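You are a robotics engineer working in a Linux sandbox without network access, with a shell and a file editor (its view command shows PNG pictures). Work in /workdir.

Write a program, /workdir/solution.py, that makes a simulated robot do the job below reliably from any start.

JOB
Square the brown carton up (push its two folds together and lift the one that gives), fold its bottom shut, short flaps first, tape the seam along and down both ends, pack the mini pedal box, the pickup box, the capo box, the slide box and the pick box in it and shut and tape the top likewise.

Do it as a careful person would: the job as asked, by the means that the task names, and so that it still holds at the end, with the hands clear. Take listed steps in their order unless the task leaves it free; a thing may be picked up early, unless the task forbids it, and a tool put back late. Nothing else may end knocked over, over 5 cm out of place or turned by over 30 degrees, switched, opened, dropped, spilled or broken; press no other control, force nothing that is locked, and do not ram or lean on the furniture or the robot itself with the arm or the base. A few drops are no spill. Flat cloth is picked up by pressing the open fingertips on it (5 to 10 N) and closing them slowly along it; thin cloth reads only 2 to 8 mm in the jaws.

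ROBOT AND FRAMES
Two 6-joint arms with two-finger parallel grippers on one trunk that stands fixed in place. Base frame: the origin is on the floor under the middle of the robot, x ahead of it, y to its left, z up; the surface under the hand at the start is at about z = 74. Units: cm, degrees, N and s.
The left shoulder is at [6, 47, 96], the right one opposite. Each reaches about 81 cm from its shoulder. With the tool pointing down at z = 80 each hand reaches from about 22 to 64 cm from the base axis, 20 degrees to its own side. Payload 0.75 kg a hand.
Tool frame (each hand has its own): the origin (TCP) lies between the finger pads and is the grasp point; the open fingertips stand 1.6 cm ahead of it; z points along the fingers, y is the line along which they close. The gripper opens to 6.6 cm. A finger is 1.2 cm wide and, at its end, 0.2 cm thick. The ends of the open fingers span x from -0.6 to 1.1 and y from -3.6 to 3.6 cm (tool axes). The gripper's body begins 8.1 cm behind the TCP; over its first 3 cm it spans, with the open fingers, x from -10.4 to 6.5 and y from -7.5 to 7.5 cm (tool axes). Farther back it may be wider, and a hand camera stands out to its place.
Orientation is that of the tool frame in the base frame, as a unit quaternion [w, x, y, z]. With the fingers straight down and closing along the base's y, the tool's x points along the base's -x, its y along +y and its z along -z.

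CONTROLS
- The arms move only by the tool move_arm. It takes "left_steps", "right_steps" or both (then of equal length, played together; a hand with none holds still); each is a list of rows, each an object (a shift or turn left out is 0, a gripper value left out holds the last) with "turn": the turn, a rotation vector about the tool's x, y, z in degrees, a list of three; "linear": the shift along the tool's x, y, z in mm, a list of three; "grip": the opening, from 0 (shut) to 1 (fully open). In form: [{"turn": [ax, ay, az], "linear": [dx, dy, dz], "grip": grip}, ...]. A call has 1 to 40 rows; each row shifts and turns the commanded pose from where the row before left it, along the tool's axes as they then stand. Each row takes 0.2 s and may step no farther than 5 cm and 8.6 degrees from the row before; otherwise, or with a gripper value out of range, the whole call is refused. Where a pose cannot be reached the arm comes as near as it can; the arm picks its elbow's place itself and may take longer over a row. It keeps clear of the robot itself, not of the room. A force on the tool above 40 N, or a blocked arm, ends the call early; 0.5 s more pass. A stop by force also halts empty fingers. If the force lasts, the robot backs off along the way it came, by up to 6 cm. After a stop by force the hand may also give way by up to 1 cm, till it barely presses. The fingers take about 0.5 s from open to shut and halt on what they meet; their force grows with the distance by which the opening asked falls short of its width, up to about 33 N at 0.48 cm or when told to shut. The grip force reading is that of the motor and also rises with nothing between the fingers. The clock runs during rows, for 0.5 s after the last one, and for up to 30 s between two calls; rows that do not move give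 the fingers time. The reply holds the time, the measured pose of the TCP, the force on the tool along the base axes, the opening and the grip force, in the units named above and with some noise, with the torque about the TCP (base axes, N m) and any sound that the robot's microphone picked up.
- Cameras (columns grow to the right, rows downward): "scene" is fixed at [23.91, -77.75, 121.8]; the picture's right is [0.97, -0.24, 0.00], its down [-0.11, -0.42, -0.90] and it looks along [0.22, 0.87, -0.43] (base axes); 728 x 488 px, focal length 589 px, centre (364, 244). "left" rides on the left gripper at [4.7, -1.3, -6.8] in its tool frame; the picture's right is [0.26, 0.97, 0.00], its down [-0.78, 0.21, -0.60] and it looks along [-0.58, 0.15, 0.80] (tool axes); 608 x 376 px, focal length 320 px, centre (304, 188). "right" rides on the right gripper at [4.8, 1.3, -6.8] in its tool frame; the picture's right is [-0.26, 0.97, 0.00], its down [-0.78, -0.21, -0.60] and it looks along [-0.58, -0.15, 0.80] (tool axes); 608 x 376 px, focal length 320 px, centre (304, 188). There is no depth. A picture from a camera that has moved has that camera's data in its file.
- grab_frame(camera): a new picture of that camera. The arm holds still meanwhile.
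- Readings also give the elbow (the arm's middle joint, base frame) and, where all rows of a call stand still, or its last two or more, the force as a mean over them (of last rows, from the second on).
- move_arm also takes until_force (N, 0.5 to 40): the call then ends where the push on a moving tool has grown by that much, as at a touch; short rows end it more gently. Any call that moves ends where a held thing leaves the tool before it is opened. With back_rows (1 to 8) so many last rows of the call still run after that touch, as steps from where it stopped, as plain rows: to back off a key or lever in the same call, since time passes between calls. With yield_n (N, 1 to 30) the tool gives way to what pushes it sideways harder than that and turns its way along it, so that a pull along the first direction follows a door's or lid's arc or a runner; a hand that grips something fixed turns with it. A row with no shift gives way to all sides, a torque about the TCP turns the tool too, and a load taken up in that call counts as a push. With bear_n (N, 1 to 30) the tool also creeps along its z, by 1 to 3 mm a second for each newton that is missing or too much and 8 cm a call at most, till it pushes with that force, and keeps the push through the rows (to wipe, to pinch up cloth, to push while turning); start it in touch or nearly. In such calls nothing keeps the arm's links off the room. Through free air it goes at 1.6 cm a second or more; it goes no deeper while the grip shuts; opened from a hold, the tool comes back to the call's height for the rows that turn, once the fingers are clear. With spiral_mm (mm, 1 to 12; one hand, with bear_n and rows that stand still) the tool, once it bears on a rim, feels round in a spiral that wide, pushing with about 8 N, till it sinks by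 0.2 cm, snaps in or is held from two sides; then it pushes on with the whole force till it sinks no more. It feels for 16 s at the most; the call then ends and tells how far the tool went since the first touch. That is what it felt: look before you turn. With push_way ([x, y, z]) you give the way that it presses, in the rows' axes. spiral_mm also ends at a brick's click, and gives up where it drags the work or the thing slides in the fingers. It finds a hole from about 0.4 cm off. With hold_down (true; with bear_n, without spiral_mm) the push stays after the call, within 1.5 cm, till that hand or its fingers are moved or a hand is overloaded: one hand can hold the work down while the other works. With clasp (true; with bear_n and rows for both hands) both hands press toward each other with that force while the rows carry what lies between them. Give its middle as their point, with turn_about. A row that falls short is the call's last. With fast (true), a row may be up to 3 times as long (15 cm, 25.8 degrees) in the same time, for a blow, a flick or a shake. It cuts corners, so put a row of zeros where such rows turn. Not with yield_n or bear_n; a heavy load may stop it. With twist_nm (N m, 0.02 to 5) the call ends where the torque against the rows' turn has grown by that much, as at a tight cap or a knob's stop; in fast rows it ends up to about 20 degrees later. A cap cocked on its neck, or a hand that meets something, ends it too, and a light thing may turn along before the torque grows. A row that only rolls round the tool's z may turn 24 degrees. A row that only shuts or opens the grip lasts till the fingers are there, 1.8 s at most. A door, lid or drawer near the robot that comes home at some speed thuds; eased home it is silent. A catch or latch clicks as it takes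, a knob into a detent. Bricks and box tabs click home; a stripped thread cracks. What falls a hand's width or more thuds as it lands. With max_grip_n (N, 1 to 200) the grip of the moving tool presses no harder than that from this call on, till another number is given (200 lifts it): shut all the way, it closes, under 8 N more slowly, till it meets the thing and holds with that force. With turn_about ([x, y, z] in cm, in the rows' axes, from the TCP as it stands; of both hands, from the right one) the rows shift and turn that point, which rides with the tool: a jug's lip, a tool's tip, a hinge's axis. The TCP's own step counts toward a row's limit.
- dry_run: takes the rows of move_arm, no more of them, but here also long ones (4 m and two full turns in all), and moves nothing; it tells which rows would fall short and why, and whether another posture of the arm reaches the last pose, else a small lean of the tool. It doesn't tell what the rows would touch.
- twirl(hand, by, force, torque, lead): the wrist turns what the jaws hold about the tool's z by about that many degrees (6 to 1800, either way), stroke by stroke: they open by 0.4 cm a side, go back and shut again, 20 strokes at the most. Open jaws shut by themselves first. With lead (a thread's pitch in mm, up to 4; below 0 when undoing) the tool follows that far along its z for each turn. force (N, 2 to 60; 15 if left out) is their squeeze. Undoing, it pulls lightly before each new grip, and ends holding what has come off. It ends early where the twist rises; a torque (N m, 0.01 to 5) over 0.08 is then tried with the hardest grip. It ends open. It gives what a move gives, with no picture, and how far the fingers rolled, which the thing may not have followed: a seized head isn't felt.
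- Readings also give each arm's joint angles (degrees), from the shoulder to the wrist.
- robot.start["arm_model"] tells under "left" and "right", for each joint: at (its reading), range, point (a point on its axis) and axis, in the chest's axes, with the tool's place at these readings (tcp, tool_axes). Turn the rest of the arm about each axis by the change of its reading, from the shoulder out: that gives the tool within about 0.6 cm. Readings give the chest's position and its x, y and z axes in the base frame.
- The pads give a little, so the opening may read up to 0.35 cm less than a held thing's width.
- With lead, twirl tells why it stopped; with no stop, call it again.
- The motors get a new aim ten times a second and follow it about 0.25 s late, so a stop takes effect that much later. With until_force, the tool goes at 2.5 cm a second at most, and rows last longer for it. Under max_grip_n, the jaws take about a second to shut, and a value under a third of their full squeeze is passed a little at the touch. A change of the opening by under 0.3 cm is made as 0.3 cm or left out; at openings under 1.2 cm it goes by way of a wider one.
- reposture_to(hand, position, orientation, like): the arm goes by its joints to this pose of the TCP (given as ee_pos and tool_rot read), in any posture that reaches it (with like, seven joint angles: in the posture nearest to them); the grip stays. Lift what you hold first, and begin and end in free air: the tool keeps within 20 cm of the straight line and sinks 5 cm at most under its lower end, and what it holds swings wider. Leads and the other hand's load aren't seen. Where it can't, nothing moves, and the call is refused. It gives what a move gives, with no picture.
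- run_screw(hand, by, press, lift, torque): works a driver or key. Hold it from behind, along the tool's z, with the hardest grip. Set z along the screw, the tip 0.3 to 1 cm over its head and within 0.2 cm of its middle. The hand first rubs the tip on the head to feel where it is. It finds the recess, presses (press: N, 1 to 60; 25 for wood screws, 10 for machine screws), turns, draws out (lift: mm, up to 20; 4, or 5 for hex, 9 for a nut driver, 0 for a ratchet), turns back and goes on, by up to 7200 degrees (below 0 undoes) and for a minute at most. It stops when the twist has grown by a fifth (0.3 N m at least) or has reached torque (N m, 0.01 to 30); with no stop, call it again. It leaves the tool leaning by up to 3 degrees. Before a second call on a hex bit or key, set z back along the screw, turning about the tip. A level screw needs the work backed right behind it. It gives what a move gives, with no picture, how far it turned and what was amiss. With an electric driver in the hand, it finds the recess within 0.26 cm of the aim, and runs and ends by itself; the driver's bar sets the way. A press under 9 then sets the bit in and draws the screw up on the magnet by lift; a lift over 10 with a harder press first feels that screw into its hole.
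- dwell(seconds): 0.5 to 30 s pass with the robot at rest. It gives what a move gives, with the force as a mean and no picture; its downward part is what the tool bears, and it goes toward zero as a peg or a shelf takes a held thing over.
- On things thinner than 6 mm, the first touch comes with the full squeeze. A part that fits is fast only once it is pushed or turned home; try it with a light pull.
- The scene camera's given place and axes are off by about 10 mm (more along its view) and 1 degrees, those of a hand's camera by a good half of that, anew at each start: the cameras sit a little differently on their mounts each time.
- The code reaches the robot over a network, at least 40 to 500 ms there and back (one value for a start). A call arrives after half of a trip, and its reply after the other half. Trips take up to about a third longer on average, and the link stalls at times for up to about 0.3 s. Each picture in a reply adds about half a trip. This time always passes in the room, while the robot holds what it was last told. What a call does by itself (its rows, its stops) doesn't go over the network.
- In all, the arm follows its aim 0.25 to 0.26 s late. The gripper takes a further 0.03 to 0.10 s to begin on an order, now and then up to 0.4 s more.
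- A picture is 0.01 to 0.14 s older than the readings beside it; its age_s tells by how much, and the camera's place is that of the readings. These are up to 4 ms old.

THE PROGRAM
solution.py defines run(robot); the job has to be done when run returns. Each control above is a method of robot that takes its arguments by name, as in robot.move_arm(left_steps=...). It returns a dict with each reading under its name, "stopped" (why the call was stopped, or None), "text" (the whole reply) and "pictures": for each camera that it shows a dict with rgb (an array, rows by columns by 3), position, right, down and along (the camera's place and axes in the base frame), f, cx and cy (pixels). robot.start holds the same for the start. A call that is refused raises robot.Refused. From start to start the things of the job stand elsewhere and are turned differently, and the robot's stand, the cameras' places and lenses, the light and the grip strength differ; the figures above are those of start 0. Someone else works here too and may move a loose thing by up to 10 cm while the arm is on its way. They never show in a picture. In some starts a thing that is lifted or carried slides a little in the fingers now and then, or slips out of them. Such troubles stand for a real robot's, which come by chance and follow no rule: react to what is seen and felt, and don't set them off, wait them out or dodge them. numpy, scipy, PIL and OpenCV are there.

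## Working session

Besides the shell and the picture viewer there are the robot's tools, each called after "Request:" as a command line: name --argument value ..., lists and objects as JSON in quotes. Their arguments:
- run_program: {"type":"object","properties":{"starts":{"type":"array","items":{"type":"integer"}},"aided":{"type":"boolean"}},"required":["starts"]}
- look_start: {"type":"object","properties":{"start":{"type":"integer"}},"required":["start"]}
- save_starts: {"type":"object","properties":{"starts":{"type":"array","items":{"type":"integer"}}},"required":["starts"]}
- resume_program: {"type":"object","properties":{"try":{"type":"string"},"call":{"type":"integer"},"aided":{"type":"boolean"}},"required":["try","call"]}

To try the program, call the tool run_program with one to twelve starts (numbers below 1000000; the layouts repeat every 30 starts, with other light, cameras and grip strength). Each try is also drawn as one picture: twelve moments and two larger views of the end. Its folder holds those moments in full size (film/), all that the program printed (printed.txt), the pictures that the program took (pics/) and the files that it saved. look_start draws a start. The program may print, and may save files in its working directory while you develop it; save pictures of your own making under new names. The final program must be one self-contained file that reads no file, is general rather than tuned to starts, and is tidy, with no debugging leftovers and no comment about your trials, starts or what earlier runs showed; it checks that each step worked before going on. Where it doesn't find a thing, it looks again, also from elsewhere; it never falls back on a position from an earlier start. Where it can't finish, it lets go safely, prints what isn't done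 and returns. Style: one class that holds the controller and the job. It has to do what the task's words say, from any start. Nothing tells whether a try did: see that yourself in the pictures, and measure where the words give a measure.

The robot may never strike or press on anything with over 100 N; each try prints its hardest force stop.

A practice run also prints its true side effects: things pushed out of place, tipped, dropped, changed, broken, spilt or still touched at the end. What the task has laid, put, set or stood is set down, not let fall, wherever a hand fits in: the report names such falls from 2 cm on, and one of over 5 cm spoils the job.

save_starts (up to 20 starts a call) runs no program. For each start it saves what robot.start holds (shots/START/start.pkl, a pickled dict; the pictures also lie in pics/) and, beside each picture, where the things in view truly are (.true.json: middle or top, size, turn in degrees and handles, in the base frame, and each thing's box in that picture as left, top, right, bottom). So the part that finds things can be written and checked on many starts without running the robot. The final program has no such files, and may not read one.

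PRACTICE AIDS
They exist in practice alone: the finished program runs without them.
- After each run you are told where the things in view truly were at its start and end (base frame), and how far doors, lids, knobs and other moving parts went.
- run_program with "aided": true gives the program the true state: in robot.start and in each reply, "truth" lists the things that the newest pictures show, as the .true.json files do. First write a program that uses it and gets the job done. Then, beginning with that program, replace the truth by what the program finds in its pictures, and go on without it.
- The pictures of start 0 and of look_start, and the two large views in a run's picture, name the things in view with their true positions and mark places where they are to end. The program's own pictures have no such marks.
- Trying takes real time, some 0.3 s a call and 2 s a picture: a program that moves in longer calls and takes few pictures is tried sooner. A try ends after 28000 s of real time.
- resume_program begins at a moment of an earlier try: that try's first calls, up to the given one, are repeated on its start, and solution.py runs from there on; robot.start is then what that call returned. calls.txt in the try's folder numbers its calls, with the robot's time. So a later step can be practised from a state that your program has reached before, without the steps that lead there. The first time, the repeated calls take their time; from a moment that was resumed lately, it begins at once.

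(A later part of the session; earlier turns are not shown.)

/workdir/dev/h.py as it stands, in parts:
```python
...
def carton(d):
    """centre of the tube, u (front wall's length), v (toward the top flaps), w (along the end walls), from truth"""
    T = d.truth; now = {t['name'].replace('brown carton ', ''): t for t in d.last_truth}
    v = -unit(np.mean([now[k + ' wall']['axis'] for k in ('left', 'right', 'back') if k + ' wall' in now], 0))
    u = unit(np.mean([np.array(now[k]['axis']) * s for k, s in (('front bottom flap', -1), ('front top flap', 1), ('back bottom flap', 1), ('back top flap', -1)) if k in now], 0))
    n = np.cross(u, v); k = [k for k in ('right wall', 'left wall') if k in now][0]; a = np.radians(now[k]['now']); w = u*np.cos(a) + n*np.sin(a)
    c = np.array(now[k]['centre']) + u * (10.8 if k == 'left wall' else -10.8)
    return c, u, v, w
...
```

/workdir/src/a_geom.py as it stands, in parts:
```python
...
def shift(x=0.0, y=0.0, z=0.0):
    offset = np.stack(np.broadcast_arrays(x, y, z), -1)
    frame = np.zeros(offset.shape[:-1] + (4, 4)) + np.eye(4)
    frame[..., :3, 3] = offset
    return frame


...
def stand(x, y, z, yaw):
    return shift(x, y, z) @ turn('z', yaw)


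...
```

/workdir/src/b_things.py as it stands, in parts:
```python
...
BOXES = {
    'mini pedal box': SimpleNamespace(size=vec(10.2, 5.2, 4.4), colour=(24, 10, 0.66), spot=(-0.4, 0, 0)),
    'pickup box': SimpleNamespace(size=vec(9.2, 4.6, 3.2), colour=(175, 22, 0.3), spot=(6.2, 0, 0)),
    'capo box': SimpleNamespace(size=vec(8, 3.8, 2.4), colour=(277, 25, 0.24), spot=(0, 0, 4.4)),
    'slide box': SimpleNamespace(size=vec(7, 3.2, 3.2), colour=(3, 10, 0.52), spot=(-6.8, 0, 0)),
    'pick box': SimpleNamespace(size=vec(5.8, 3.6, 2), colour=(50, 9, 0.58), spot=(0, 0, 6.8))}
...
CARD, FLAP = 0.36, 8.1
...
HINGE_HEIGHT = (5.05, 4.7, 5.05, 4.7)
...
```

```bash
cd /workdir; cat src/h_tape.py src/i_pack.py
```

```text
    # ------------------------------------------------------------ the tape gun

    def drag_gun(self, goal):
        """Takes the gun by its handle and draws it over the table."""
        def take(slant, skew, roll, share, back=0):
            way = origin(goal) - origin(self.gun)
            gun = shift(share * way[0], share * way[1]) @ self.gun
            return gun @ gun_grip(slant, skew) @ turn('z', roll) @ shift(0, 0, -back)

        slant, skew, _ = choices = grid((0, 10), (-10, 0, 10), (0, 180))
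        move = Move(take, choices, (vec(0, 0, 1, 1), vec(8, 0, 0, 8)), 5.4, np.abs(skew) / 8)
        take = self.plan('move the tape gun', {'right': move}, skip=('gun', 'handle'), touch=('table',))['right']
        self.grasp_handle(take)
        self.follow({'right': take(1)}, rest=1)
        self.grip(right=5.4)
        self.gun = take(1)[0] @ turn('z', -take.args[2][0]) @ invert(gun_grip(take.args[0][0]))
        self.follow({'right': take(1, 8)}, step=2.5, free=True)

    def grasp_handle(self, take):
        self.travel({'right': take(0, 8)[0]}, {'right': 5.4})
        self.follow({'right': take(0)}, step=1.5, rest=1)
        self.grip(right=0)
        self.note('handle', self.width('right'))
        if not 1.7 < self.width('right') < 2.6:
            raise Trouble('the handle is not between the fingers')

    def plan_tilt(self, gun, purpose):
        """The right hand's way to the gun's handle, and on with it till the gun hangs against the hand."""
        def take(slant, skew, share, back=0, up=0):
            skewed = gun @ gun_grip(0, skew) @ invert(gun_grip(0))
            tilted = skewed @ shift(15.2, 0, -2.9) @ turn('y', 40 * share) @ shift(-15.2, 0, 2.9)
            return shift(0, 0, up) @ tilted @ gun_grip(slant + (GUN_DROOP - slant) * share) @ shift(0, 0, -back)

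        slant, skew = choices = grid((0, 8, 16, 24), range(-15, 16, 5))
        course = vec(0, 0, 0.5, 1, 1), vec(8, 0, 0, 0, 0), vec(0, 0, 0, 0, 8)
        load, self.load['right'] = self.load['right'], None
        try:
            move = Move(take, choices, course, 5.4, np.abs(skew) / 12 - slant / 60)
            return self.plan(purpose, {'right': move}, skip=('gun', 'handle'), touch=('table',))['right']
        finally:
            self.load['right'] = load

    def lift_gun(self):
        take = self.plan_tilt(self.gun, 'take the tape gun')
        self.grasp_handle(take)
        self.follow({'right': take(ramp(0, 1.05, count=8))}, step=1.5, rest=2, max_grip_n=12)
        self.follow({'right': take(1.05)}, rest=4, max_grip_n=200)
        self.follow({'right': take(1, 0, 8)}, step=1.5, rest=1, free=True)
        self.gun = None
        self.hold_gun(gun_grip(GUN_DROOP))

    def hold_gun(self, grip):
        self.gun_in_hand = invert(grip)
        self.load['right'] = outline(moved(self.gun_in_hand, GUN_HEAD + GUN_HANDLE), 5)

    def lay_gun_down(self, goal):
        """Sets the gun's head on the table, and lowers the handle, which turns in the fingers."""
        take = self.plan_tilt(goal, 'lay the tape gun down')
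        self.travel({'right': take(1, 0, 8)[0]})
        self.follow({'right': take(ramp(1, 0, count=8))}, step=1, rest=2)
        self.note('laid')
        self.load['right'], self.gun = None, goal
        self.grip(right=5.4)
        self.follow({'right': take(0, 8)}, step=2, free=True)

    def gun_tools(self, *course):
        return seam_tools(self.carton.frame, self.gun_in_hand, *course)

    def tape_seam(self):
        """Tapes up one end, along the seam and down the other end, while the left hand holds the carton."""
        top, end = self.carton.frame @ shift(0, 0, HINGE_HEIGHT[0] + CARD / 2), HALF_LENGTH + CARD + ROLLER_RADIUS
        shut = carton_solid(changed(self.carton, upper=[90] * 4))

        def hold(along, aside, bearing, slant, roll, up, back=0):
            return top @ shift(along, aside, up) @ lean(bearing, slant) @ shift(0, 0, -back) @ turn('z', roll) @ TIPS

        def roll_along(*course):
            return Move(lambda _, *course: self.gun_tools(*course)[None], grid((0,)), course, 2.2)

        choices = grid((-7, -5, -3), (0,), (-30, -15, 0, 15), (25, 35, 45, 55), (0, 180))
        first = {'left': Move(hold, choices, (vec(8, 4, 0, 0, 0, 7), vec(0, 0, 0, 0, 0, 8)), OPEN,
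                              np.abs(choices[0] + 3) / 8 + np.abs(choices[2]) / 40),
                 'right': roll_along(vec(20, 20, end + 2, end + 2, 5, 5), vec(0, 0, -5, 3, 3, 3), vec(*[100] * 4, 92, 92))}
        choices = grid((-4, 0, 4), (6,), range(-135, -29, 15), (35, 45, 55), (0, 180))
        second = {'left': Move(hold, choices, (vec(4, 0, 0, 0, 0, 0), vec(6, 0, 0, 0, 0, 0)), 4, np.abs(choices[0]) / 8),
                  'right': roll_along(vec(5, 5, -4, -end, -end - 2.5, -end - 5), vec(3, 3, 3, 3.5, -4.5, 0), vec(92, 92, 65, 35, 30, 65))}
        hold, brace = (self.plan(purpose, moves, touch=('carton',), skip=('platform',), carton=shut)['left']
                       for purpose, moves in (('hold the flaps shut', first), ('hold the carton', second)))

        def roll(*points, step=0.8):
            along, above, pitch, on, down = [ramp(*values, count=3) for values in zip(*points)]
            tools = self.gun_tools(along, above, pitch)
            forces = origin(turn('z', yaw_of(top)) @ shift(-on, 0, -down))
            self.follow({'right': pressing('right', tools, tools @ self.gun_in_hand @ ROLLER, forces)}, step=step, swing=4)
            self.note('roll', points[-1], 'read', roller(), 'aim', origin(invert(top) @ self.aimed('right') @ self.gun_in_hand @ ROLLER))

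        def roller():
            return origin(invert(top) @ self.tool('right') @ self.gun_in_hand @ ROLLER)

        self.travel({'left': hold(8)[0], 'right': self.gun_tools(20, 0, 100)}, {'left': OPEN})
        self.follow({'left': hold(vec(5, 1))}, step=0.8)
        self.follow({'left': pressing('left', hold(0.5), hold(0.5) @ invert(TIPS), vec(0, 0, -15))}, step=0.7, rest=1, openings={'left': 4.5})
        self.carton = changed(self.carton, upper=[90] * 4)
        self.note('held')
        roll((end + 3, -5.5, 102, 0, 0), (end, -5.5, 102, 0, 0), step=1.5)
        roll((end, -5.5, 102, 8, 0), (end, -1, 102, 8, -2))
        wall = roller()[0]
        for above in np.arange(0, 3.6, 0.5):
            roll((end, above, 102, 7, -2))
            if roller()[0] < wall - 1:
                break
        high = roller()[2]
        roll((end - 2, high, 102, 0, 4), (end - 2.5, high, 100, 1, 7))
        roll((end - 2.5, high, 100, 1, 7), (5, high, 92, 2, 7))
        self.follow({'left': hold(vec(2, 7), vec(0, 8))}, step=1.5, free=True)
        self.travel({'left': brace(4, 6)[0]}, {'left': 4})
        self.follow({'left': join(brace(vec(3, 0.6)), pressing('left', brace(0.4), brace(0.4) @ invert(TIPS), vec(0, 0, -12)))}, step=1, rest=1)
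        roll((5, high, 92, 2, 7), (-4, high, 65, 2, 7))
        roll((-4, high, 65, 2, 7), (-end + 3, high, 38, 1, 7))
        roll((-end + 3, high, 38, 1, 7), (-end + 0.5, high - 0.2, 36, 2, 6), (-end - 0.6, 0.6, 34, 1, 3), (-end - 0.8, -1.4, 33, 0, 1))
        roll((-end, -1.4, 32, -10, 1))
        roll((-end, -1.4, 32, -10, 2), (-end, -3.5, 31, -10, 2))
        roll((-end, -3.5, 31, -10, 2), (-end, -5.5, 30, -10, 2))
        roll((-end, -5.5, 30, -9, 2), (-end - 0.5, -5.5, 48, -3, 0), (-end - 4, -5.5, 62, 0, 0))
        roll((-end - 4, -5.5, 62, 0, 0), (-end - 6, -2, 65, 0, 0), (-end - 6, 6, 65, 0, 0), step=1.2)
        self.follow({'left': brace(vec(2, 4), vec(0, 6))}, step=2, free=True)

    # ------------------------------------------------------------ packing

    def staging_room(self, cartons):
        """Places on the table where a box can change hands, and the room that each has beside each opened carton."""
        x, y = grid(np.arange(24, 50, 1.5), np.arange(-14, 20, 1.5))
        places = np.c_[x, y, np.full(len(x), TABLE + 1)]
        reach = np.minimum(*[62 - norm(places[:, :2] - SHOULDER[hand][:2]) for hand in HANDS])
        room = np.minimum.reduce([reach / 2, x[:, 0] - self.table[0] - 4, distance(places, self.around('table', 'carton', *BOXES)) - 5])
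        shadow = [block(np.eye(4), 34, 16, 99), block(np.eye(4), 22, 28, 99)]
        return places, np.minimum(room, (distance(apply(invert(cartons), places), shadow) - 8) / 2)

    def packing_place(self):
        """Where the opened carton is to be towed, so that the boxes can change hands to the left of it."""
        way, bearing = grid(np.arange(0, 25, 2), range(-120, -74, 5))
        frames = shift(way * cos(bearing), way * sin(bearing)) @ self.carton.frame
        room = np.minimum(self.footing(frames, -60), self.staging_room(frames[:, 0])[1].max(-1))
        cost = np.ravel(way * (0.3 + np.abs(bearing - yaw_of(self.carton.frame) + 36) / 100))
        return frames[np.argmax(10 * np.minimum(room, 2) - cost), 0]

    def tow_carton(self, goal):
        """Hooks the right fingertips into the corner of the opened carton that faces the goal, and draws it there."""
        start = self.carton.frame
        way = origin(goal) - origin(start)
        if norm(way) < 2:
            return
        side = np.sign(way @ start[:3, :3] @ vec(HALF_LENGTH, -HALF_WIDTH, 0))
        corner = side * vec(HALF_LENGTH, -HALF_WIDTH)
        # The carton swings round till it trails the corner.
        heading = atan(way[1], way[0])
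        swing = wrap(heading - yaw_of(start) - atan(corner[1], corner[0])) * (1 - np.exp(-norm(way) / 16))
        goal = goal @ turn('z', swing)

        def hook(bearing, slant, share, inward=0, up=0):
            tips = [value - np.sign(value) * (0.9 + inward) for value in corner]
            return glide(start, goal, share) @ shift(*tips, HINGE_HEIGHT[1] - 1.6 + up) @ lean(bearing, slant) @ TIPS

        _, slant = choices = grid(range(0, 360, 30), (0, 10, 20))
        shares = vec(0, 0, 0, 0.5, 1, 1)
        move = Move(hook, choices, (shares, vec(2, 2, 0.3, 0.3, 0.3, 2), vec(9, 0, 0, 0, 0, 9)), 0, slant / 30)
        towed = carton_solid(changed(self.carton, frame=glide(start, goal, shares)))
        self.park('left')
        hook = self.plan('tow the carton', {'right': move}, touch=('carton',), skip=self.packed, carton=towed)['right']
        self.begin({'right': hook}, 0, 0, 2, 9)
        self.follow({'right': hook(0, vec(2, 0))}, step=1.5)
        self.follow({'right': hook(ramp(0, 1))}, step=0.8, rest=1)
        self.note('towed')
        self.follow({'right': hook(1, vec(2, 2), vec(0, 9))}, step=2, free=True)
        self.place_carton(changed(self.carton, frame=goal))

    def place_carton(self, carton):
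        """Takes note of the carton's new state; the packed boxes have gone along with it."""
        for name in self.packed:
            self.boxes[name] = carton.frame @ invert(self.carton.frame) @ self.boxes[name]
        self.carton = carton

    @staticmethod
    def box_move(name, start, goal, high):
        """A hand's ways to take a box by its sides and to set it down at the goal."""
        _, width, height = BOXES[name].size

        def hold(slant, roll, half_turn, tilt_start, tilt_goal, box, placed, up=0):
            tilt = np.where(placed, tilt_goal, tilt_start)
            tips = shift(0, 0, max(height / 2 - 1.9, 1 - height / 2)) @ lean(0, slant) @ turn('z', roll)
            return shift(0, 0, up + width / 2 * np.abs(sin(tilt))) @ box @ turn('z', half_turn * placed) @ turn('x', tilt) @ tips @ TIPS

        tilts = (-14, -7, 0, 7, 14)
        slant, _, _, tilt_start, tilt_goal = choices = grid((-45, -33, -22, -14, -7, 0, 7, 14, 22, 33, 45), (0, 180), (0, 180), tilts, tilts)
        cost = np.abs(slant) / 60 + np.abs(tilt_start) / 9 + np.abs(tilt_goal) / 20
        return Move(hold, choices, (np.array([start, start, goal, goal]), vec(0, 0, 1, 1), vec(9, 0, 0, high)), width + 1, cost)

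    def spot_of(self, name):
        along, across, above = BOXES[name].spot
        return self.carton.frame @ shift(along, across, 1.5 * CARD - HINGE_HEIGHT[0] + above + BOXES[name].size[2] / 2)

    def transfer(self, hand, name, goal, high):
        """Picks a box up and sets it down."""
        width, move = BOXES[name].size[1], self.box_move(name, self.boxes[name], goal, high)
        self.park(OTHER[hand])
        hold = self.plan(f'move the {name}', {hand: move}, skip=(name, *self.packed), touch=('table', 'tray', 'carton'))[hand]
        self.travel({hand: hold(self.boxes[name], 0, 9)[0]}, {hand: min(width + 2.4, OPEN)}, rest=1)
        self.see_box(name, [self.picture(hand)])
        start = self.boxes[name]
        self.follow({hand: hold(start, 0, vec(5, 0))}, step=1.5, rest=1)
        self.grip(**{hand: 0})
        self.note('gripped', name, self.width(hand))
        if not -0.5 < self.width(hand) - width < 0.3:
            raise Trouble(f'the {name} is not between the fingers')
        in_hand = invert(hold(start, 0)[0]) @ start
        self.follow({hand: hold(start, 0, 9)}, step=2, free=True)
        self.load[hand] = outline([block(in_hand, *BOXES[name].size)], 4)
        del self.boxes[name]
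        self.travel({hand: hold(goal, 1, high)[0]})
        self.follow({hand: hold(goal, 1, vec(high / 2 + 1, 2))}, step=2)
        self.follow({hand: hold(goal, 1, 0)}, step=0.7, rest=1)
        self.note('down', name)
        self.load[hand], self.boxes[name] = None, goal
        self.grip(**{hand: width + 0.7})
        self.follow({hand: hold(goal, 1, vec(2, high))}, step=1.5, free=True)

    def staging_spot(self, name):
        """Where the left hand is to put a box, so that the right one can take it."""
        places, room = self.staging_room(self.carton.frame)
        x, y, _ = places[np.argmax(room)]
        options = {'skip': (name, *self.packed), 'touch': ('table', 'tray', 'carton'), 'mind_other': False}

        def score(spot):
            bring = self.weigh({'left': self.box_move(name, self.boxes[name], spot, 7)}, **options)
            pack = self.weigh({'right': self.box_move(name, spot, self.spot_of(name), 17)}, **options)
            return bring.score + pack.score + worth(self.room_for(spot[None], outline([block(np.eye(4), *BOXES[name].size)]), name))

        return max(stand(x, y, TABLE + BOXES[name].size[2] / 2, np.arange(0, 180, 30)), key=score)

    def pack(self, name):
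        self.transfer('left', name, self.staging_spot(name), 7)
        self.transfer('right', name, self.spot_of(name), 17)
        self.packed.append(name)
        self.note('packed', name)
```

```bash
cd /workdir; cat dev/truth.py dev/harness.py dev/mock.py dev/x1.py dv.sh lg.sh tl.sh; cat tmp/mock_all.txt
```

```text
# ---------------------------------------------------------------- practice only: truth -> state
WALLS = ('front', 'right', 'back', 'left')

def merge_truth(lists):
    return {t['name'].replace('brown carton ', ''): t for l in lists for t in (l or [])}

def half_turned(c):
    return changed(c, frame=c.frame @ turn('z', 180), upper=c.upper[2:] + c.upper[:2], lower=c.lower[2:] + c.lower[:2])

def over_turned(c):
    sw = lambda a: [a[2], a[1], a[0], a[3]]
    return changed(c, frame=c.frame @ turn('x', 180), shear=180 - c.shear, upper=sw(c.lower), lower=sw(c.upper))

def true_carton(T, like=None):
    sh = [T[k]['now'] for k in ('right wall', 'left wall') if k in T] + [180 - T[k]['now'] for k in ('back wall',) if k in T]
    shear = np.mean(sh) if sh else (like.shear if like else 2)
    c = new_carton(np.eye(4), shear, *[[T.get(f'{w} {e} flap', {}).get('now', np.nan) for w in WALLS] for e in ('bottom', 'top')])
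    A, B = [], []
    for k, w in enumerate(WALLS):
        n = w + ' wall' if k else 'brown carton'
        if n in T: A.append(origin(wall_frame(c, k))); B.append(T[n]['centre'])
        for lower, e in ((False, 'bottom'), (True, 'top')):
            n = f'{w} {e} flap'
            if n in T:
                F = flap_frame(c, k, T[n]['now'], lower); A += [origin(F @ shift(0, 0, FLAP / 2)), origin(F)]; B += [T[n]['centre'], T[n]['pivot']]
    if len(A) < 4: return None
    A, B = np.array(A), np.array(B); R = Rotation.align_vectors(B - B.mean(0), A - A.mean(0))[0].as_matrix()
    c.frame = np.eye(4); c.frame[:3, :3] = R; c.frame[:3, 3] = B.mean(0) - R @ A.mean(0)
    c.miss = np.abs(apply(c.frame, A) - B).max()
    if like is not None:
        c = max((c, half_turned(c), over_turned(c), half_turned(over_turned(c))), key=lambda x: np.trace(x.frame[:3, :3].T @ like.frame[:3, :3]))
    for k in range(4):
        if np.isnan(c.upper[k]): c.upper[k] = like.upper[k] if like else 0
        if np.isnan(c.lower[k]): c.lower[k] = like.lower[k] if like else 0
    return c

def true_frame(t): return stand(*t['centre'], t['yaw'])
def true_tray(t): return stand(*t['centre'][:2], TABLE, t['yaw'] + 90 * (t['size'][0] < t['size'][1]))
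def true_leaflet(t): return stand(*t['centre'][:2], TABLE, wrap(t['yaw'] + 90, 180)) @ shift(-t['size'][1] / 2)
def pose_text(f): return f'({f[0,3]:.1f},{f[1,3]:.1f},{f[2,3]:.1f},{yaw_of(f):.0f})'
def carton_text(c):
    return f'{pose_text(c.frame)} up{c.frame[2,2]:.2f} sh{c.shear:.0f} U{[round(a) for a in c.upper]} L{[round(a) for a in c.lower]}'

# ---------------------------------------------------------------- practice only: harness
import os, pickle, glob, json, time, traceback
np.set_printoptions(precision=1, suppress=True, linewidth=200)
START = int(os.getcwd().split('start')[-1]) if 'start' in os.getcwd() else 0

class Spy:
    def __init__(s, robot): s.robot = robot; s.start = robot.start; s.Refused = robot.Refused; s.n = 0; s.truth = []; s.heard = []; s.log = []; s.time = 0; s.moves = []
    def __getattr__(s, name):
        def call(**k):
            o = getattr(s.robot, name)(**k); s.n += 1; s.time = o.get('time_s', s.time)
            if name != 'grab_frame': s.moves.append((s.n, name, k, {a: b for a, b in o.items() if a not in ('pictures', 'truth')}))
            if name == 'grab_frame': s.truth.append(o.get('truth'))
            s.heard += [l[7:] for l in o.get('text', '').split('\n') if l.startswith('heard')]
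            if o.get('stopped'): print('  STOP', s.n, o['stopped'][:150])
            return o
        return call

class Dev(CartonPacker):
    NOTES = ()
    def picture(s, hand):
        shot = super().picture(hand); shot.call = s.robot.n; shot.truth = s.robot.truth[-1]; shot.step = s.step
        shot.state = {k: getattr(s, k, None) for k in ('carton', 'gun', 'gun_in_hand')}; shot.state['boxes'] = dict(s.boxes)
        shot.state['q'] = {h: s.joints(h) for h in HANDS}; shot.state['width'] = {h: s.width(h) for h in HANDS}
        s.robot.log.append(shot); return shot
    def truth_of(s, shots, scene=True):
        L = [x.truth for x in shots]
        if scene: s.robot.grab_frame(camera='scene'); L = [s.robot.truth[-1]] + L
        return merge_truth(L)
    def note(s, *a):
        if a[0] in ('settle', 'edges'): print(s.robot.n, a[0], *[str(np.round(x, 2).tolist()) for x in a[1:]], file=open('log.txt', 'a')); return
        if s.NOTES != 'all' and a[0] not in s.NOTES and s.step not in s.NOTES: return
        T = s.truth_of([]); c = true_carton(T, s.carton)
        err = {h: (origin(s.tool(h)) - origin(s.aimed(h))).round(1).tolist() for h in HANDS}
        if 'red tape gun' in T and s.load['right'] is not None and c is not None and s.gun is None:
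            g = s.true_grip(T['red tape gun']); R = invert(c.frame) @ s.tool('right') @ invert(g) @ ROLLER
            a = a + ('roller', origin(R) - vec(0, 0, 5.23), 'e%.0f phi%.0f' % (atan(-R[2, 0], R[0, 0]), atan(g[0, 2], -g[2, 2])))
        if c is not None and s.packed: a = a + tuple(n[:6] + pose_text(invert(c.frame) @ true_frame(T[n])) + 't%d' % T[n]['tilt'] for n in s.packed if n in T)
        print('  ', s.robot.n, *[np.round(np.array(x) * 1.0, 2) if not isinstance(x, str) else x for x in a], 'e', *err.values(), 'F', *[[round(x) for x in s.reading[h + '_wrist_force']] for h in HANDS],
              c and carton_text(c), *s.robot.heard, file=open('log.txt', 'a')); s.robot.heard = []
    def see_table(s, shots, points):
        s.robot.grab_frame(camera='scene')
        T = merge_truth([s.robot.start.get('truth')] + s.robot.truth); json.dump([list(T0) for T0 in s.robot.truth if T0], open('survey_truth.json', 'w'))
        w = layout(START % 30)
        s.carton = true_carton(T); g = ground_of(s.carton); s.carton = lying_carton(stand(g[0, 3], g[1, 3], TABLE, yaw_of(g)), 2)
        s.boxes = {k: true_frame(T[k]) for k in BOXES}; s.tray = true_tray(T['blue order tray']) if 'blue order tray' in T else w.tray
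        s.leaflet = true_leaflet(T['carton leaflet']) if 'carton leaflet' in T else w.leaflet; s.table = w.table
        s.gun = true_frame(T['red tape gun']) if 'red tape gun' in T else w.gun
        if 'red tape gun' not in T: s.look_at_gun()
        s.gun_home = s.gun; s.points = points
        tops = [(p[2] - TRAY_FLOOR - BOXES[k].size[2]) for k, f in s.boxes.items() for p in points if (np.abs(apply(invert(f), p[None])[0, :2]) < BOXES[k].size[:2] / 2 - .4).all()]
        print('   pts', len(points), 'top err %.2f' % np.median(tops), 'ground', pose_text(g), 'gun', pose_text(s.gun), 'rel', pose_text(invert(g) @ s.gun))
    def see_carton(s, shots):
        c = true_carton(s.truth_of(shots), s.carton); print('   carton', carton_text(c), file=open('log.txt', 'a'))
        if abs(c.frame[2, 2]) > .9: c.frame = stand(*origin(c.frame), yaw_of(c.frame))
        else: g = ground_of(c); c.frame = lying_carton(stand(g[0, 3], g[1, 3], TABLE, yaw_of(g)), c.shear).frame
        s.carton = c
    def see_gun(s, shots): s.gun = true_frame(s.truth_of(shots, False)['red tape gun'])
    def see_box(s, name, shots):
        T = s.truth_of(shots)
        if name in T:
            f = true_frame(T[name]); old = s.boxes[name]; s.boxes[name] = f if abs(wrap(yaw_of(f) - yaw_of(old))) < 90 else f @ turn('z', 180)
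            print('   box', name, pose_text(f), 'was', pose_text(old), file=open('log.txt', 'a'))
    def true_grip(s, t):
        tool = s.tool('right'); c = vec(*t['centre']); w = tool[:3, :3].T @ (c - t['handles'][0])
        gy = vec(0, np.sign(w[1]), 0); gx = unit(w * vec(1, 0, 1)); G = shift(*c); G[:3, :3] = tool[:3, :3] @ np.c_[gx, gy, np.cross(gx, gy)]
        return invert(G) @ tool
    def see_held_gun(s, shots):
        g = s.true_grip(s.truth_of(shots)['red tape gun']); print('   grip', origin(g), 'phi %.1f' % atan(g[0, 2], -g[2, 2]), s.width('right')); s.hold_gun(g)

def practise(robot, cls, until=None):
    spy = Spy(robot); j = cls(spy) if robot.start['time_s'] == 0 else cls.__new__(cls); first = 0
    if robot.start['time_s'] > 0:
        for f in sorted(glob.glob(f'/workdir/runs/*_start{START}/ck_*.pkl'))[::-1]:
            d = pickle.load(open(f, 'rb'))
            if abs(d['reading']['time_s'] - robot.start['time_s']) < .3 and norm(vec(*d['reading']['right_ee_pos']) - robot.start['right_ee_pos']) < .1: break
        else: raise RuntimeError('no checkpoint')
        spy.n, name = d.pop('call'), d.pop('next'); j.packed = []; j.__dict__.update(d); j.robot = spy; first = [n for n, _ in j.steps()].index(name); print('resumed', f)
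    try:
        marks = []
        for i, (name, step) in enumerate(j.steps()):
            if i < first: continue
            if i > first and not name.startswith('look'):
                j.wait(.5); d = {k: v for k, v in j.__dict__.items() if k != 'robot'}; d['reading'] = {k: v for k, v in j.reading.items() if k not in ('pictures', 'truth')}
                pickle.dump({**d, 'call': spy.n, 'next': name}, open(f'ck_{name}.pkl', 'wb')); marks.append(f'{name}:{spy.n}@{spy.time:.0f}')
            j.step = name; step()
            if name == until: break
    except Trouble as e: print('TROUBLE in', j.step, e, traceback.extract_tb(e.__traceback__)[1:][-3:][0].lineno)
    finally:
        print(*marks, 'end %.0f' % spy.time)
        for x in spy.log: x.rgb = None
        pickle.dump(spy.log, open('shots.pkl', 'wb')); pickle.dump(({a: b for a, b in robot.start.items() if a not in ('pictures', 'truth')}, spy.moves, j.errors), open('moves.pkl', 'wb'))
import sys
for f in ('src/a_geom','src/b_things','src/c_vision'): exec(compile(open(f'/workdir/{f}.py').read(),f,'exec'))
import glob
exec(compile(''.join(open(f).read() for f in sorted(glob.glob('/workdir/src/[d-y]_*.py'))),'cls','exec'))
for f in ('dev/truth','dev/layouts'): exec(compile(open(f'/workdir/{f}.py').read(),f,'exec'))
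import time, traceback
np.set_printoptions(precision=1, suppress=True, linewidth=200)
FROM = ([x[2:] for x in sys.argv if x.startswith('f=')] + [''])[0]
class Fake:
    Refused = RuntimeError
    def __init__(s, n):
        s.start = pickle.load(open(f'/workdir/shots/{n}/start.pkl', 'rb')); s.time = 0
class Mock(CartonPacker):
    """no physics: the hands are where they are aimed"""
    def joints(s, hand): return s.aim[hand] if hasattr(s, 'aim') else read_joints(hand, s.reading)
    def play(s, tracks, openings=None, rest=0, free=False, **feel):
        s.opening.update(openings or {}); s.robot.time += .2 * (max([len(t) for t in tracks.values()], default=0) + rest) + .8
        for h, t in tracks.items(): s.aim[h] = t[-1]
    def settle(s, *a, **k): pass
    def wait(s, t): s.robot.time += t
    def width(s, hand): return {"room": 2.1, "gun": 2.1, "gun2": 2.1, "stand": .3, "stand2": .3}.get(s.step, getattr(s, 'held', 0))
    def picture(s, hand): return None
    def note(s, *a): pass
    def open_folds(s, *a):
        s.reading = {'right_finger_force': 2}; super().open_folds(*a); return True
    def tool(s, h): return s.aimed(h)
    def see_carton(s, shots): pass
    see_gun = see_held_gun = see_carton
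    def see_box(s, name, shots): s.held = BOXES[name].size[1]
    def weigh(s, moves, **o):
        b = super().weigh(moves, **o); b.moves, b.o = moves, o; s.last.append(b); return b
    def explain(s, b):
        o = dict(b.o); o.pop('mind_other', 0); touch, skip = o.pop('touch', ()), o.pop('skip', ()); S = {k: v for k, v in {**s.solids(), **o}.items() if k not in skip}; out = []; Q = {}; B = {}
        for h, m in b.moves.items():
            P = b.poses[h](*m.course); P = P.reshape(-1, 4, 4); q = Q[h] = inverse(h, P); B[h] = s.balls(h, m.opening); c, r = arm_balls(h, q, B[h])
            sl = [slack(h, P[i:i + 1]) for i in range(len(P))]; i = np.argmin(sl); L = [(sl[i], f'slack@{i}{q[i].round().astype(int).tolist()}'.replace(' ', ''))]
            for k, v in S.items():
                f = TIP_BALLS * (k in touch); d = distance(c[:, f:], v) - r[f:]; i, n = np.unravel_index(d.argmin(), d.shape); L.append((d.min(), f'{k}@{i}b{n + f}'))
            out += [f'{h[0]}:{t}={v:.1f}' for v, t in sorted(L)[:3] if v < 1]
        for h in HANDS: Q.setdefault(h, s.aim[h]); B.setdefault(h, s.balls(h))
        g = np.ravel(s.apart(Q, B)); return ' {' + ' '.join(out) + (f' apart@{g.argmin()}={g.min():.1f}' if g.min() < 1 else '') + '}'
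    def plan(s, purpose, *v, **o):
        s.last = []
        try: return super().plan(purpose, *v, **o)
        finally:
            b = max(s.last, key=lambda x: x.score)
            if purpose != 'look' or b.room < .1: s.rooms.append(f'{s.step}:{b.room:.1f}' + (str([[round(float(np.ravel(a)[0]), 1) for a in [y for x in p.args for y in (x.args if isinstance(x, partial) else [x])] if not callable(a) and np.size(a) == 1] for p in b.poses.values()]).replace(' ', '').replace('.0', '') if s.verbose else '') + (s.explain(b) if b.room < (.6 if s.verbose else .1) else ''))
def trial(n, verbose=False, until=None, cls=Mock):
    j = cls(Fake(n)); w = layout(n); j.rooms = []; j.last = []; j.verbose = verbose; t0 = time.time()
    for k in ('carton', 'gun', 'tray', 'leaflet', 'table', 'boxes'): setattr(j, k, getattr(w, k))
    j.gun_home = j.gun; j.aim = {h: vec(*q) for h, q in zip(HANDS, SURVEY[-1])}; end = 'ok'
    try:
        for name, step in j.steps()[1:]:
            j.step = name; step()
            if name in ('stand', 'place', 'flip', 'stand2', 'drag', 'tow', 'tow2', 'drag2'): j.rooms.append(pose_text(j.carton.frame))
            if name == until: break
    except Trouble as e: end = f'TROUBLE {j.step}: {e} {[x.lineno for x in traceback.extract_tb(e.__traceback__)][1:]}'
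    print(n, end, f'{j.robot.time:.0f}s cpu{time.time() - t0:.0f}', *[r for r in j.rooms[max([0] + [i for i, r in enumerate(j.rooms) if r.startswith(FROM)][:1]):] if verbose or '{' in r or r[0] != '(' and float(r.split(':')[1]) < .45 and not r.startswith('tape')], flush=True); return j
if __name__ == '__main__':
    a = sys.argv[1:]; v = '-v' in a; until = [x[2:] for x in a if x.startswith('u=')]
    for n in [int(x) for x in a if x.isdigit()] or range(30): trial(n, v, until[0] if until else None)
class X(Dev):
    NOTES = ('squeezed', 'upright', 'back', 'over', 'pinch', 'stood', 'shorts', 'half', 'longs', 'tape', 'tape2', 'laid', 'handle', 'clasped', 'carried', 'bent', 'towed', 'gripped', 'down', 'packed')
def run(robot): practise(robot, X)
#!/bin/bash
# ./dv.sh dev/xNN.py : practice build
cd /workdir; cat src/[a-y]_*.py dev/truth.py dev/layouts.py dev/harness.py "$@" > solution.py; python3 -m py_compile solution.py
#!/bin/bash
# ./lg.sh RUN STARTS... : compact logs
r=$1; shift; for s in "$@"; do echo "== $s"; sed -e 's/U\[0, 0, 0, 0\] //; s/L\[0, 0, 0, 0\]//; s/up-\?0.00 //; s/up-\?1.00 //; s/, /,/g; s/-0\.0\([],]\)/0\1/g; s/\.0\([],) ]\)/\1/g; s/^ *//' /workdir/runs/${r}_start$s/log.txt | grep -Ev "${SKIP:-NOTHING}" | uniq; done
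#!/bin/bash
SKIP=${SKIP:-xxx} /workdir/lg.sh $1 $2 | sed -e 's/ e \[[^]]*\] \[[^]]*\]//; s/sh90.*L\[[^]]*\]//; s/F \[[^]]*\]/F/; s/  */ /g' | tail -${3:-16}
0 ok 937s cpu13
1 ok 928s cpu12
2 ok 909s cpu12
3 ok 910s cpu12
4 ok 922s cpu12
5 ok 942s cpu12
6 ok 947s cpu13
7 ok 902s cpu12
8 ok 952s cpu13
9 ok 940s cpu14
10 ok 940s cpu14
11 ok 911s cpu12
12 ok 938s cpu13
13 ok 937s cpu12
14 ok 906s cpu12
15 ok 906s cpu12
16 ok 944s cpu12 drag2:0.4
17 ok 935s cpu11
18 TROUBLE tape: there is no room to hold the carton [814, 814, 44, 228] 219s cpu4 tape:-0.1 {r:carton@4b149=0.6 apart@2=-0.1}
19 ok 909s cpu11
20 TROUBLE tip: there is no room to tip the carton over [662, 620, 44, 228] 330s cpu4 tip:0.1 {l:mini pedal box@13b41=0.1 l:slack@1[-47,42,109,-134,65,174]=0.1}
21 ok 979s cpu11
22 ok 922s cpu12
23 ok 923s cpu13
24 ok 918s cpu12
25 ok 912s cpu12
26 ok 938s cpu12
27 ok 909s cpu11
28 ok 912s cpu12
29 ok 940s cpu12
```

```bash
cd /workdir; sed -i "s|BOXES\[name\].size\[2\] / 2)\n||" src/i_pack.py; python3 - <<'E'
import re
p='src/i_pack.py'; s=open(p).read()
s=s.replace("return self.carton.frame @ shift(along, across, 1.5 * CARD - HINGE_HEIGHT[0] + above + BOXES[name].size[2] / 2)","return self.carton.frame @ stand(along, across, 1.5 * CARD - HINGE_HEIGHT[0] + above + BOXES[name].size[2] / 2, 90)")
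open(p,'w').write(s)
E
OMP_NUM_THREADS=1 python3 dev/mock.py -v f=flip 0 18 12 2>&1 | cut -c1-1800; cat dev/layouts.py; SKIP='box|gripped' ./lg.sh 062 0 | cut -c1-220 | head -40
```

```text
0 ok 936s cpu11 flip:2.1[[180,62,45,0],[0,45,25,0]] (38.0,-14.5,87.1,-88) tip:1.8[[180,0,0,0],[0,3,0,0]] stand2:1.8[[0,3,0,-10,14,0]] (37.0,-16.0,79.2,-60) outshort:1.7[[3,0,140,22,180],[1,0,0,12,0]] outlong:0.5[[2,-7.5,-100,32,0],[0,-7.5,-60,44,0]] { apart@0=0.5} tow:1.6[[90,0]] (37.0,-26.0,79.2,-57) pedal:2.0[[0,0,180,0,0]] pedal:1.8[[7,0,0,0,0]] pickup:2.0[[7,180,0,0,0]] pickup:0.8[[7,0,0,0,-14]] capo:2.0[[0,0,0,0,0]] capo:2.0[[0,180,180,0,0]] slide:2.0[[0,180,0,0,0]] slide:0.8[[7,0,0,0,14]] pick:2.0[[33,0,0,0,0]] pick:2.0[[0,180,180,0,0]] tow2:1.4[[0,0]] (38.0,-14.5,79.2,-41) short2:1.5[[3,0,8,18,180],[1,0,3,18,90]] long2:0.6[[2,-4,20,44,0],[0,-4,-20,32,180]] { apart@4=0.6} (38.0,-14.5,79.2,-41) gun2:2.0[[8,5]] inhand2:2.0[[42,-32,-20,70]] tape2:1.5[[-5,0,0,35,0],[0]] tape2:0.4[[-4,6,-75,45,180],[0]] {r:carton@4b150=0.6 apart@2=0.4} down2:2.0[[8,0]]
18 TROUBLE tape: there is no room to hold the carton [814, 814, 44, 228] 219s cpu4 room:1.4[[35,-28,14,-90]] place:1.4[[35,-28,14,-90]] place:2.0[[300,0,180]] place:1.4[[35,-28,14,-90]] (34.4,-36.0,74.6,-94) square:1.4[[35,-28,14,-90]] square:1.1[[21,44,78],[0,90]] stand:1.7[[0,3,0,-10,14,0]] (34.0,-19.0,87.1,-50) short:1.0[[3,-9,13,18,-90],[1,0,13,18,-90]] long:0.6[[2,-7.5,40,44,0],[0,-7.5,0,32,180]] (34.0,-19.0,87.1,-50) gun:2.0[[0,0]] inhand:2.0[[42,-32,-60,70]] tape:1.5[[-3,0,0,45,0],[0]] tape:-0.1[[-4,6,-60,45,0],[0]] {r:carton@4b149=0.6 apart@2=-0.1}
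12 ok 947s cpu12 flip:2.5[[180,55,45,0],[0,55,25,0]] (41.6,-18.4,87.1,-92) tip:2.3[[180,0,0,0],[0,3,0,0]] stand2:1.8[[0,3,0,-10,14,0]] (37.0,-16.0,79.2,-50) outshort:2.0[[3,0,140,22,0],[1,0,0,12,0]] outlong:1.0[[2,-7.5,-80,44,0],[0,-7.5,-60,32,0]] tow:1.6[[90,0]] (37.5,-22.0,79.2,-50) pedal:2.0[[0,0,180,0,0]] pedal:1.0[[0,180,180,0,0]] pickup:1.7[[22,180,180,0,0]] pickup:0.8[[-7,180,180,0,14]] capo:2.0[[7,0,0,0,0]] capo:2.0[[7,0,0,0,0]] slide:2.0[[7,0,180,0,0]] slide:0.8[[-7,180,180,0,-14]] pick:2.0[[14,180,0,0,0]] pick:2.0[[7,180,180,0,0]] tow2:1.4[[0,0]] (36.0,-14.5,79.2,-37) short2:1.6[[3,0,8,18,-90],[1,0,3,18,-90]] long2:0.7[[2,-7.5,0,44,0],[0,-7.5,-20,44,0]] (36.0,-14.5,79.2,-37) gun2:2.0[[8,0]] inhand2:2.0[[42,-32,-20,70]] tape2:1.5[[-5,0,0,35,0],[0]] tape2:0.6[[0,6,-75,55,0],[0]] down2:2.0[[8,0]]
import json, glob, os, pickle
EDGE=[24.5,25,21,22,23,19,19,23,15,17,17,22,19,15,21,24,14,18,14,24,25,14,21,14,19,20,19,24,20,18]
FOOT=[61,62,61,60,60,57,56,59,51,54,54,61,56,52,60,63,51,57,52,64,63,51,58,51,57,56,57,62,58,57]
def layout_truth(s):
    L = [json.load(open(f))['things'] for k in (s, s + 30, s + 60) for f in glob.glob(f'/workdir/shots/{k}/pics/*.true.json')]
    for f in glob.glob('/workdir/runs/*/survey.pkl'):
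        if int(f.split('start')[1].split('/')[0]) % 30 == s:
            g = f.replace('survey.pkl', 'survey_truth.json')
            if not os.path.exists(g): json.dump(pickle.load(open(f, 'rb'))['truth'], open(g, 'w'))
    for f in glob.glob('/workdir/runs/*/survey_truth.json'):
        if int(f.split('start')[1].split('/')[0]) % 30 == s: L += json.load(open(f))
    return merge_truth(L)
def fake_gun(c, s):
    P = outline(GUN_HEAD + GUN_HANDLE); S = carton_solid(c)
    for y in np.arange(-25, -90, -.5):
        g = stand(FOOT[s] - 15, y, GUN_MIDDLE, s * 7 % 30 - 15)
        if distance(apply(g, P), S).min() > 1 + s * 3 % 7 and y < c.frame[1, 3] - 15: return g
def layout(s):
    T = layout_truth(s); w = SimpleNamespace(); c = true_carton(T)
    g = ground_of(c); w.carton = lying_carton(stand(g[0, 3], g[1, 3], TABLE, yaw_of(g)), 2); g = ground_of(w.carton)
    w.boxes = {k: true_frame(T[k]) for k in BOXES if k in T}
    P = np.array([origin(f) for f in w.boxes.values()]); y = yaw_of(list(w.boxes.values())[0])
    w.tray = true_tray(T['blue order tray']) if 'blue order tray' in T else stand(*P.mean(0)[:2], TABLE, y)
    w.leaflet = true_leaflet(T['carton leaflet']) if 'carton leaflet' in T else stand(FOOT[s], -13, TABLE, 0)
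    w.gun = true_frame(T['red tape gun']) if 'red tape gun' in T else fake_gun(w.carton, s)
    w.table = (EDGE[s], 100, -85, 55); w.known = [k for k in ('blue order tray', 'carton leaflet', 'red tape gun') if k in T]
    return w
== 0
222 clasped e [-0.5,0.1,-0.3] [0.7,-0.9,-0.2] F [-11,21,2] [15,-2,-4] (41.5,-14.4,87.1,-42) sh90 U[90,90,90,90] L[1,0,1,0]
224 half e [-0.1,0.3,-0.4] [0.4,-0.9,-0.4] F [-7,13,-4] [16,-3,-4] (41,-10.7,87.1,-66) sh90 U[90,90,90,90] L[1,0,1,0]
226 carried e [0.6,0.4,0] [0,-0.4,-0.4] F [-10,16,1] [1,-4,5] (44.5,-13.7,87.1,-91) sh90 U[90,90,90,90] L[0,0,1,0]
carton (44.5,-13.7,87.1,-91) sh90 U[90,90,90,90] L[0,0,1,0]
236 clasped e [1,0.7,-0.5] [0.6,-0.7,0.1] F [-9,19,5] [-8,-12,6] (44.7,-13.8,87.2,-91) sh90 U[90,90,90,90] L[0,0,1,0]
238 half e [0.9,0.7,-0.5] [0.5,-0.6,-0.2] F [8,4,-6] [8,-10,-10] (41.4,-13.8,91.3,-91) up0.70 sh90 U[90,90,90,90] L[0,0,1,0]
240 carried e [0.9,0.7,-0.4] [0.6,-0.6,0.1] F [-8,19,6] [-7,-11,5] (38.5,-13.8,82.9,-92) sh90 U[1,0,0,0] L[90,90,90,90]
carton (38.5,-13.8,82.4,-91) sh90 U[1,0,0,0] L[90,90,90,90]
251 pinch 0.29 e [-0.1,0.2,-0.1] [0,0.1,-0.1] F [6,-1,2] [-1,-9,5] (38.6,-13.7,82.5,-92) up0.03 sh90 U[1,0,-8,0] L[90,90,90,90]
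254 stood 0.24 e [-0.1,0.3,0] [0,0.1,0.2] F [5,-2,0] [2,2,4] (37.6,-15.9,79.5,-61) sh90 U[1,0,0,0] L[90,90,90,90]
carton (37.6,-15.8,79.3,-61) sh90 U[1,0,0,0] L[90,90,90,90]
265 half e [0.1,-0.1,0.2] [-0.2,0.7,0.2] F [11,-19,-2] [-4,3,4] (37.5,-15.1,79.4,-60) sh90 U[1,-36,0,-34] L[90,90,90,90]
268 bent e [0,0,0.3] [0.1,0,0] F [-2,2,5] [0,0,6] (37.5,-15.1,79.2,-60) sh90 U[1,-101,0,-103] L[90,90,90,90]
carton (37.5,-15.1,79.2,-60) sh90 U[1,-60,0,-61] L[90,90,90,90]
281 half e [-1.3,-1,0.3] [0.4,0.1,0.1] F [-22,15,0] [14,11,1] (36,-16.1,79.2,-61) sh90 U[-14,-60,-42,-60] L[90,90,90,90]
284 bent e [0,0,-0.4] [-0.2,-0.1,-0.3] F [-8,7,2] [0,-1,4] (32.6,-17.8,82.5,-61) up0.88 sh90 U[-20,-59,0,-61] L[90,90,90,90]
carton (31.5,-18.3,79.3,-60) sh90 U[-20,-59,-28,-60] L[90,90,90,90]
296 towed e [0,0.1,0] [0,0,0.1] F [5,-2,1] [-9,0,3] (34.8,-38.2,79.3,-35) sh90 U[-20,-59,-28,-60] L[90,90,90,90]
carton (34.8,-38.2,79.3,-35) sh90 U[-20,-59,-28,-60] L[90,90,90,90]
```

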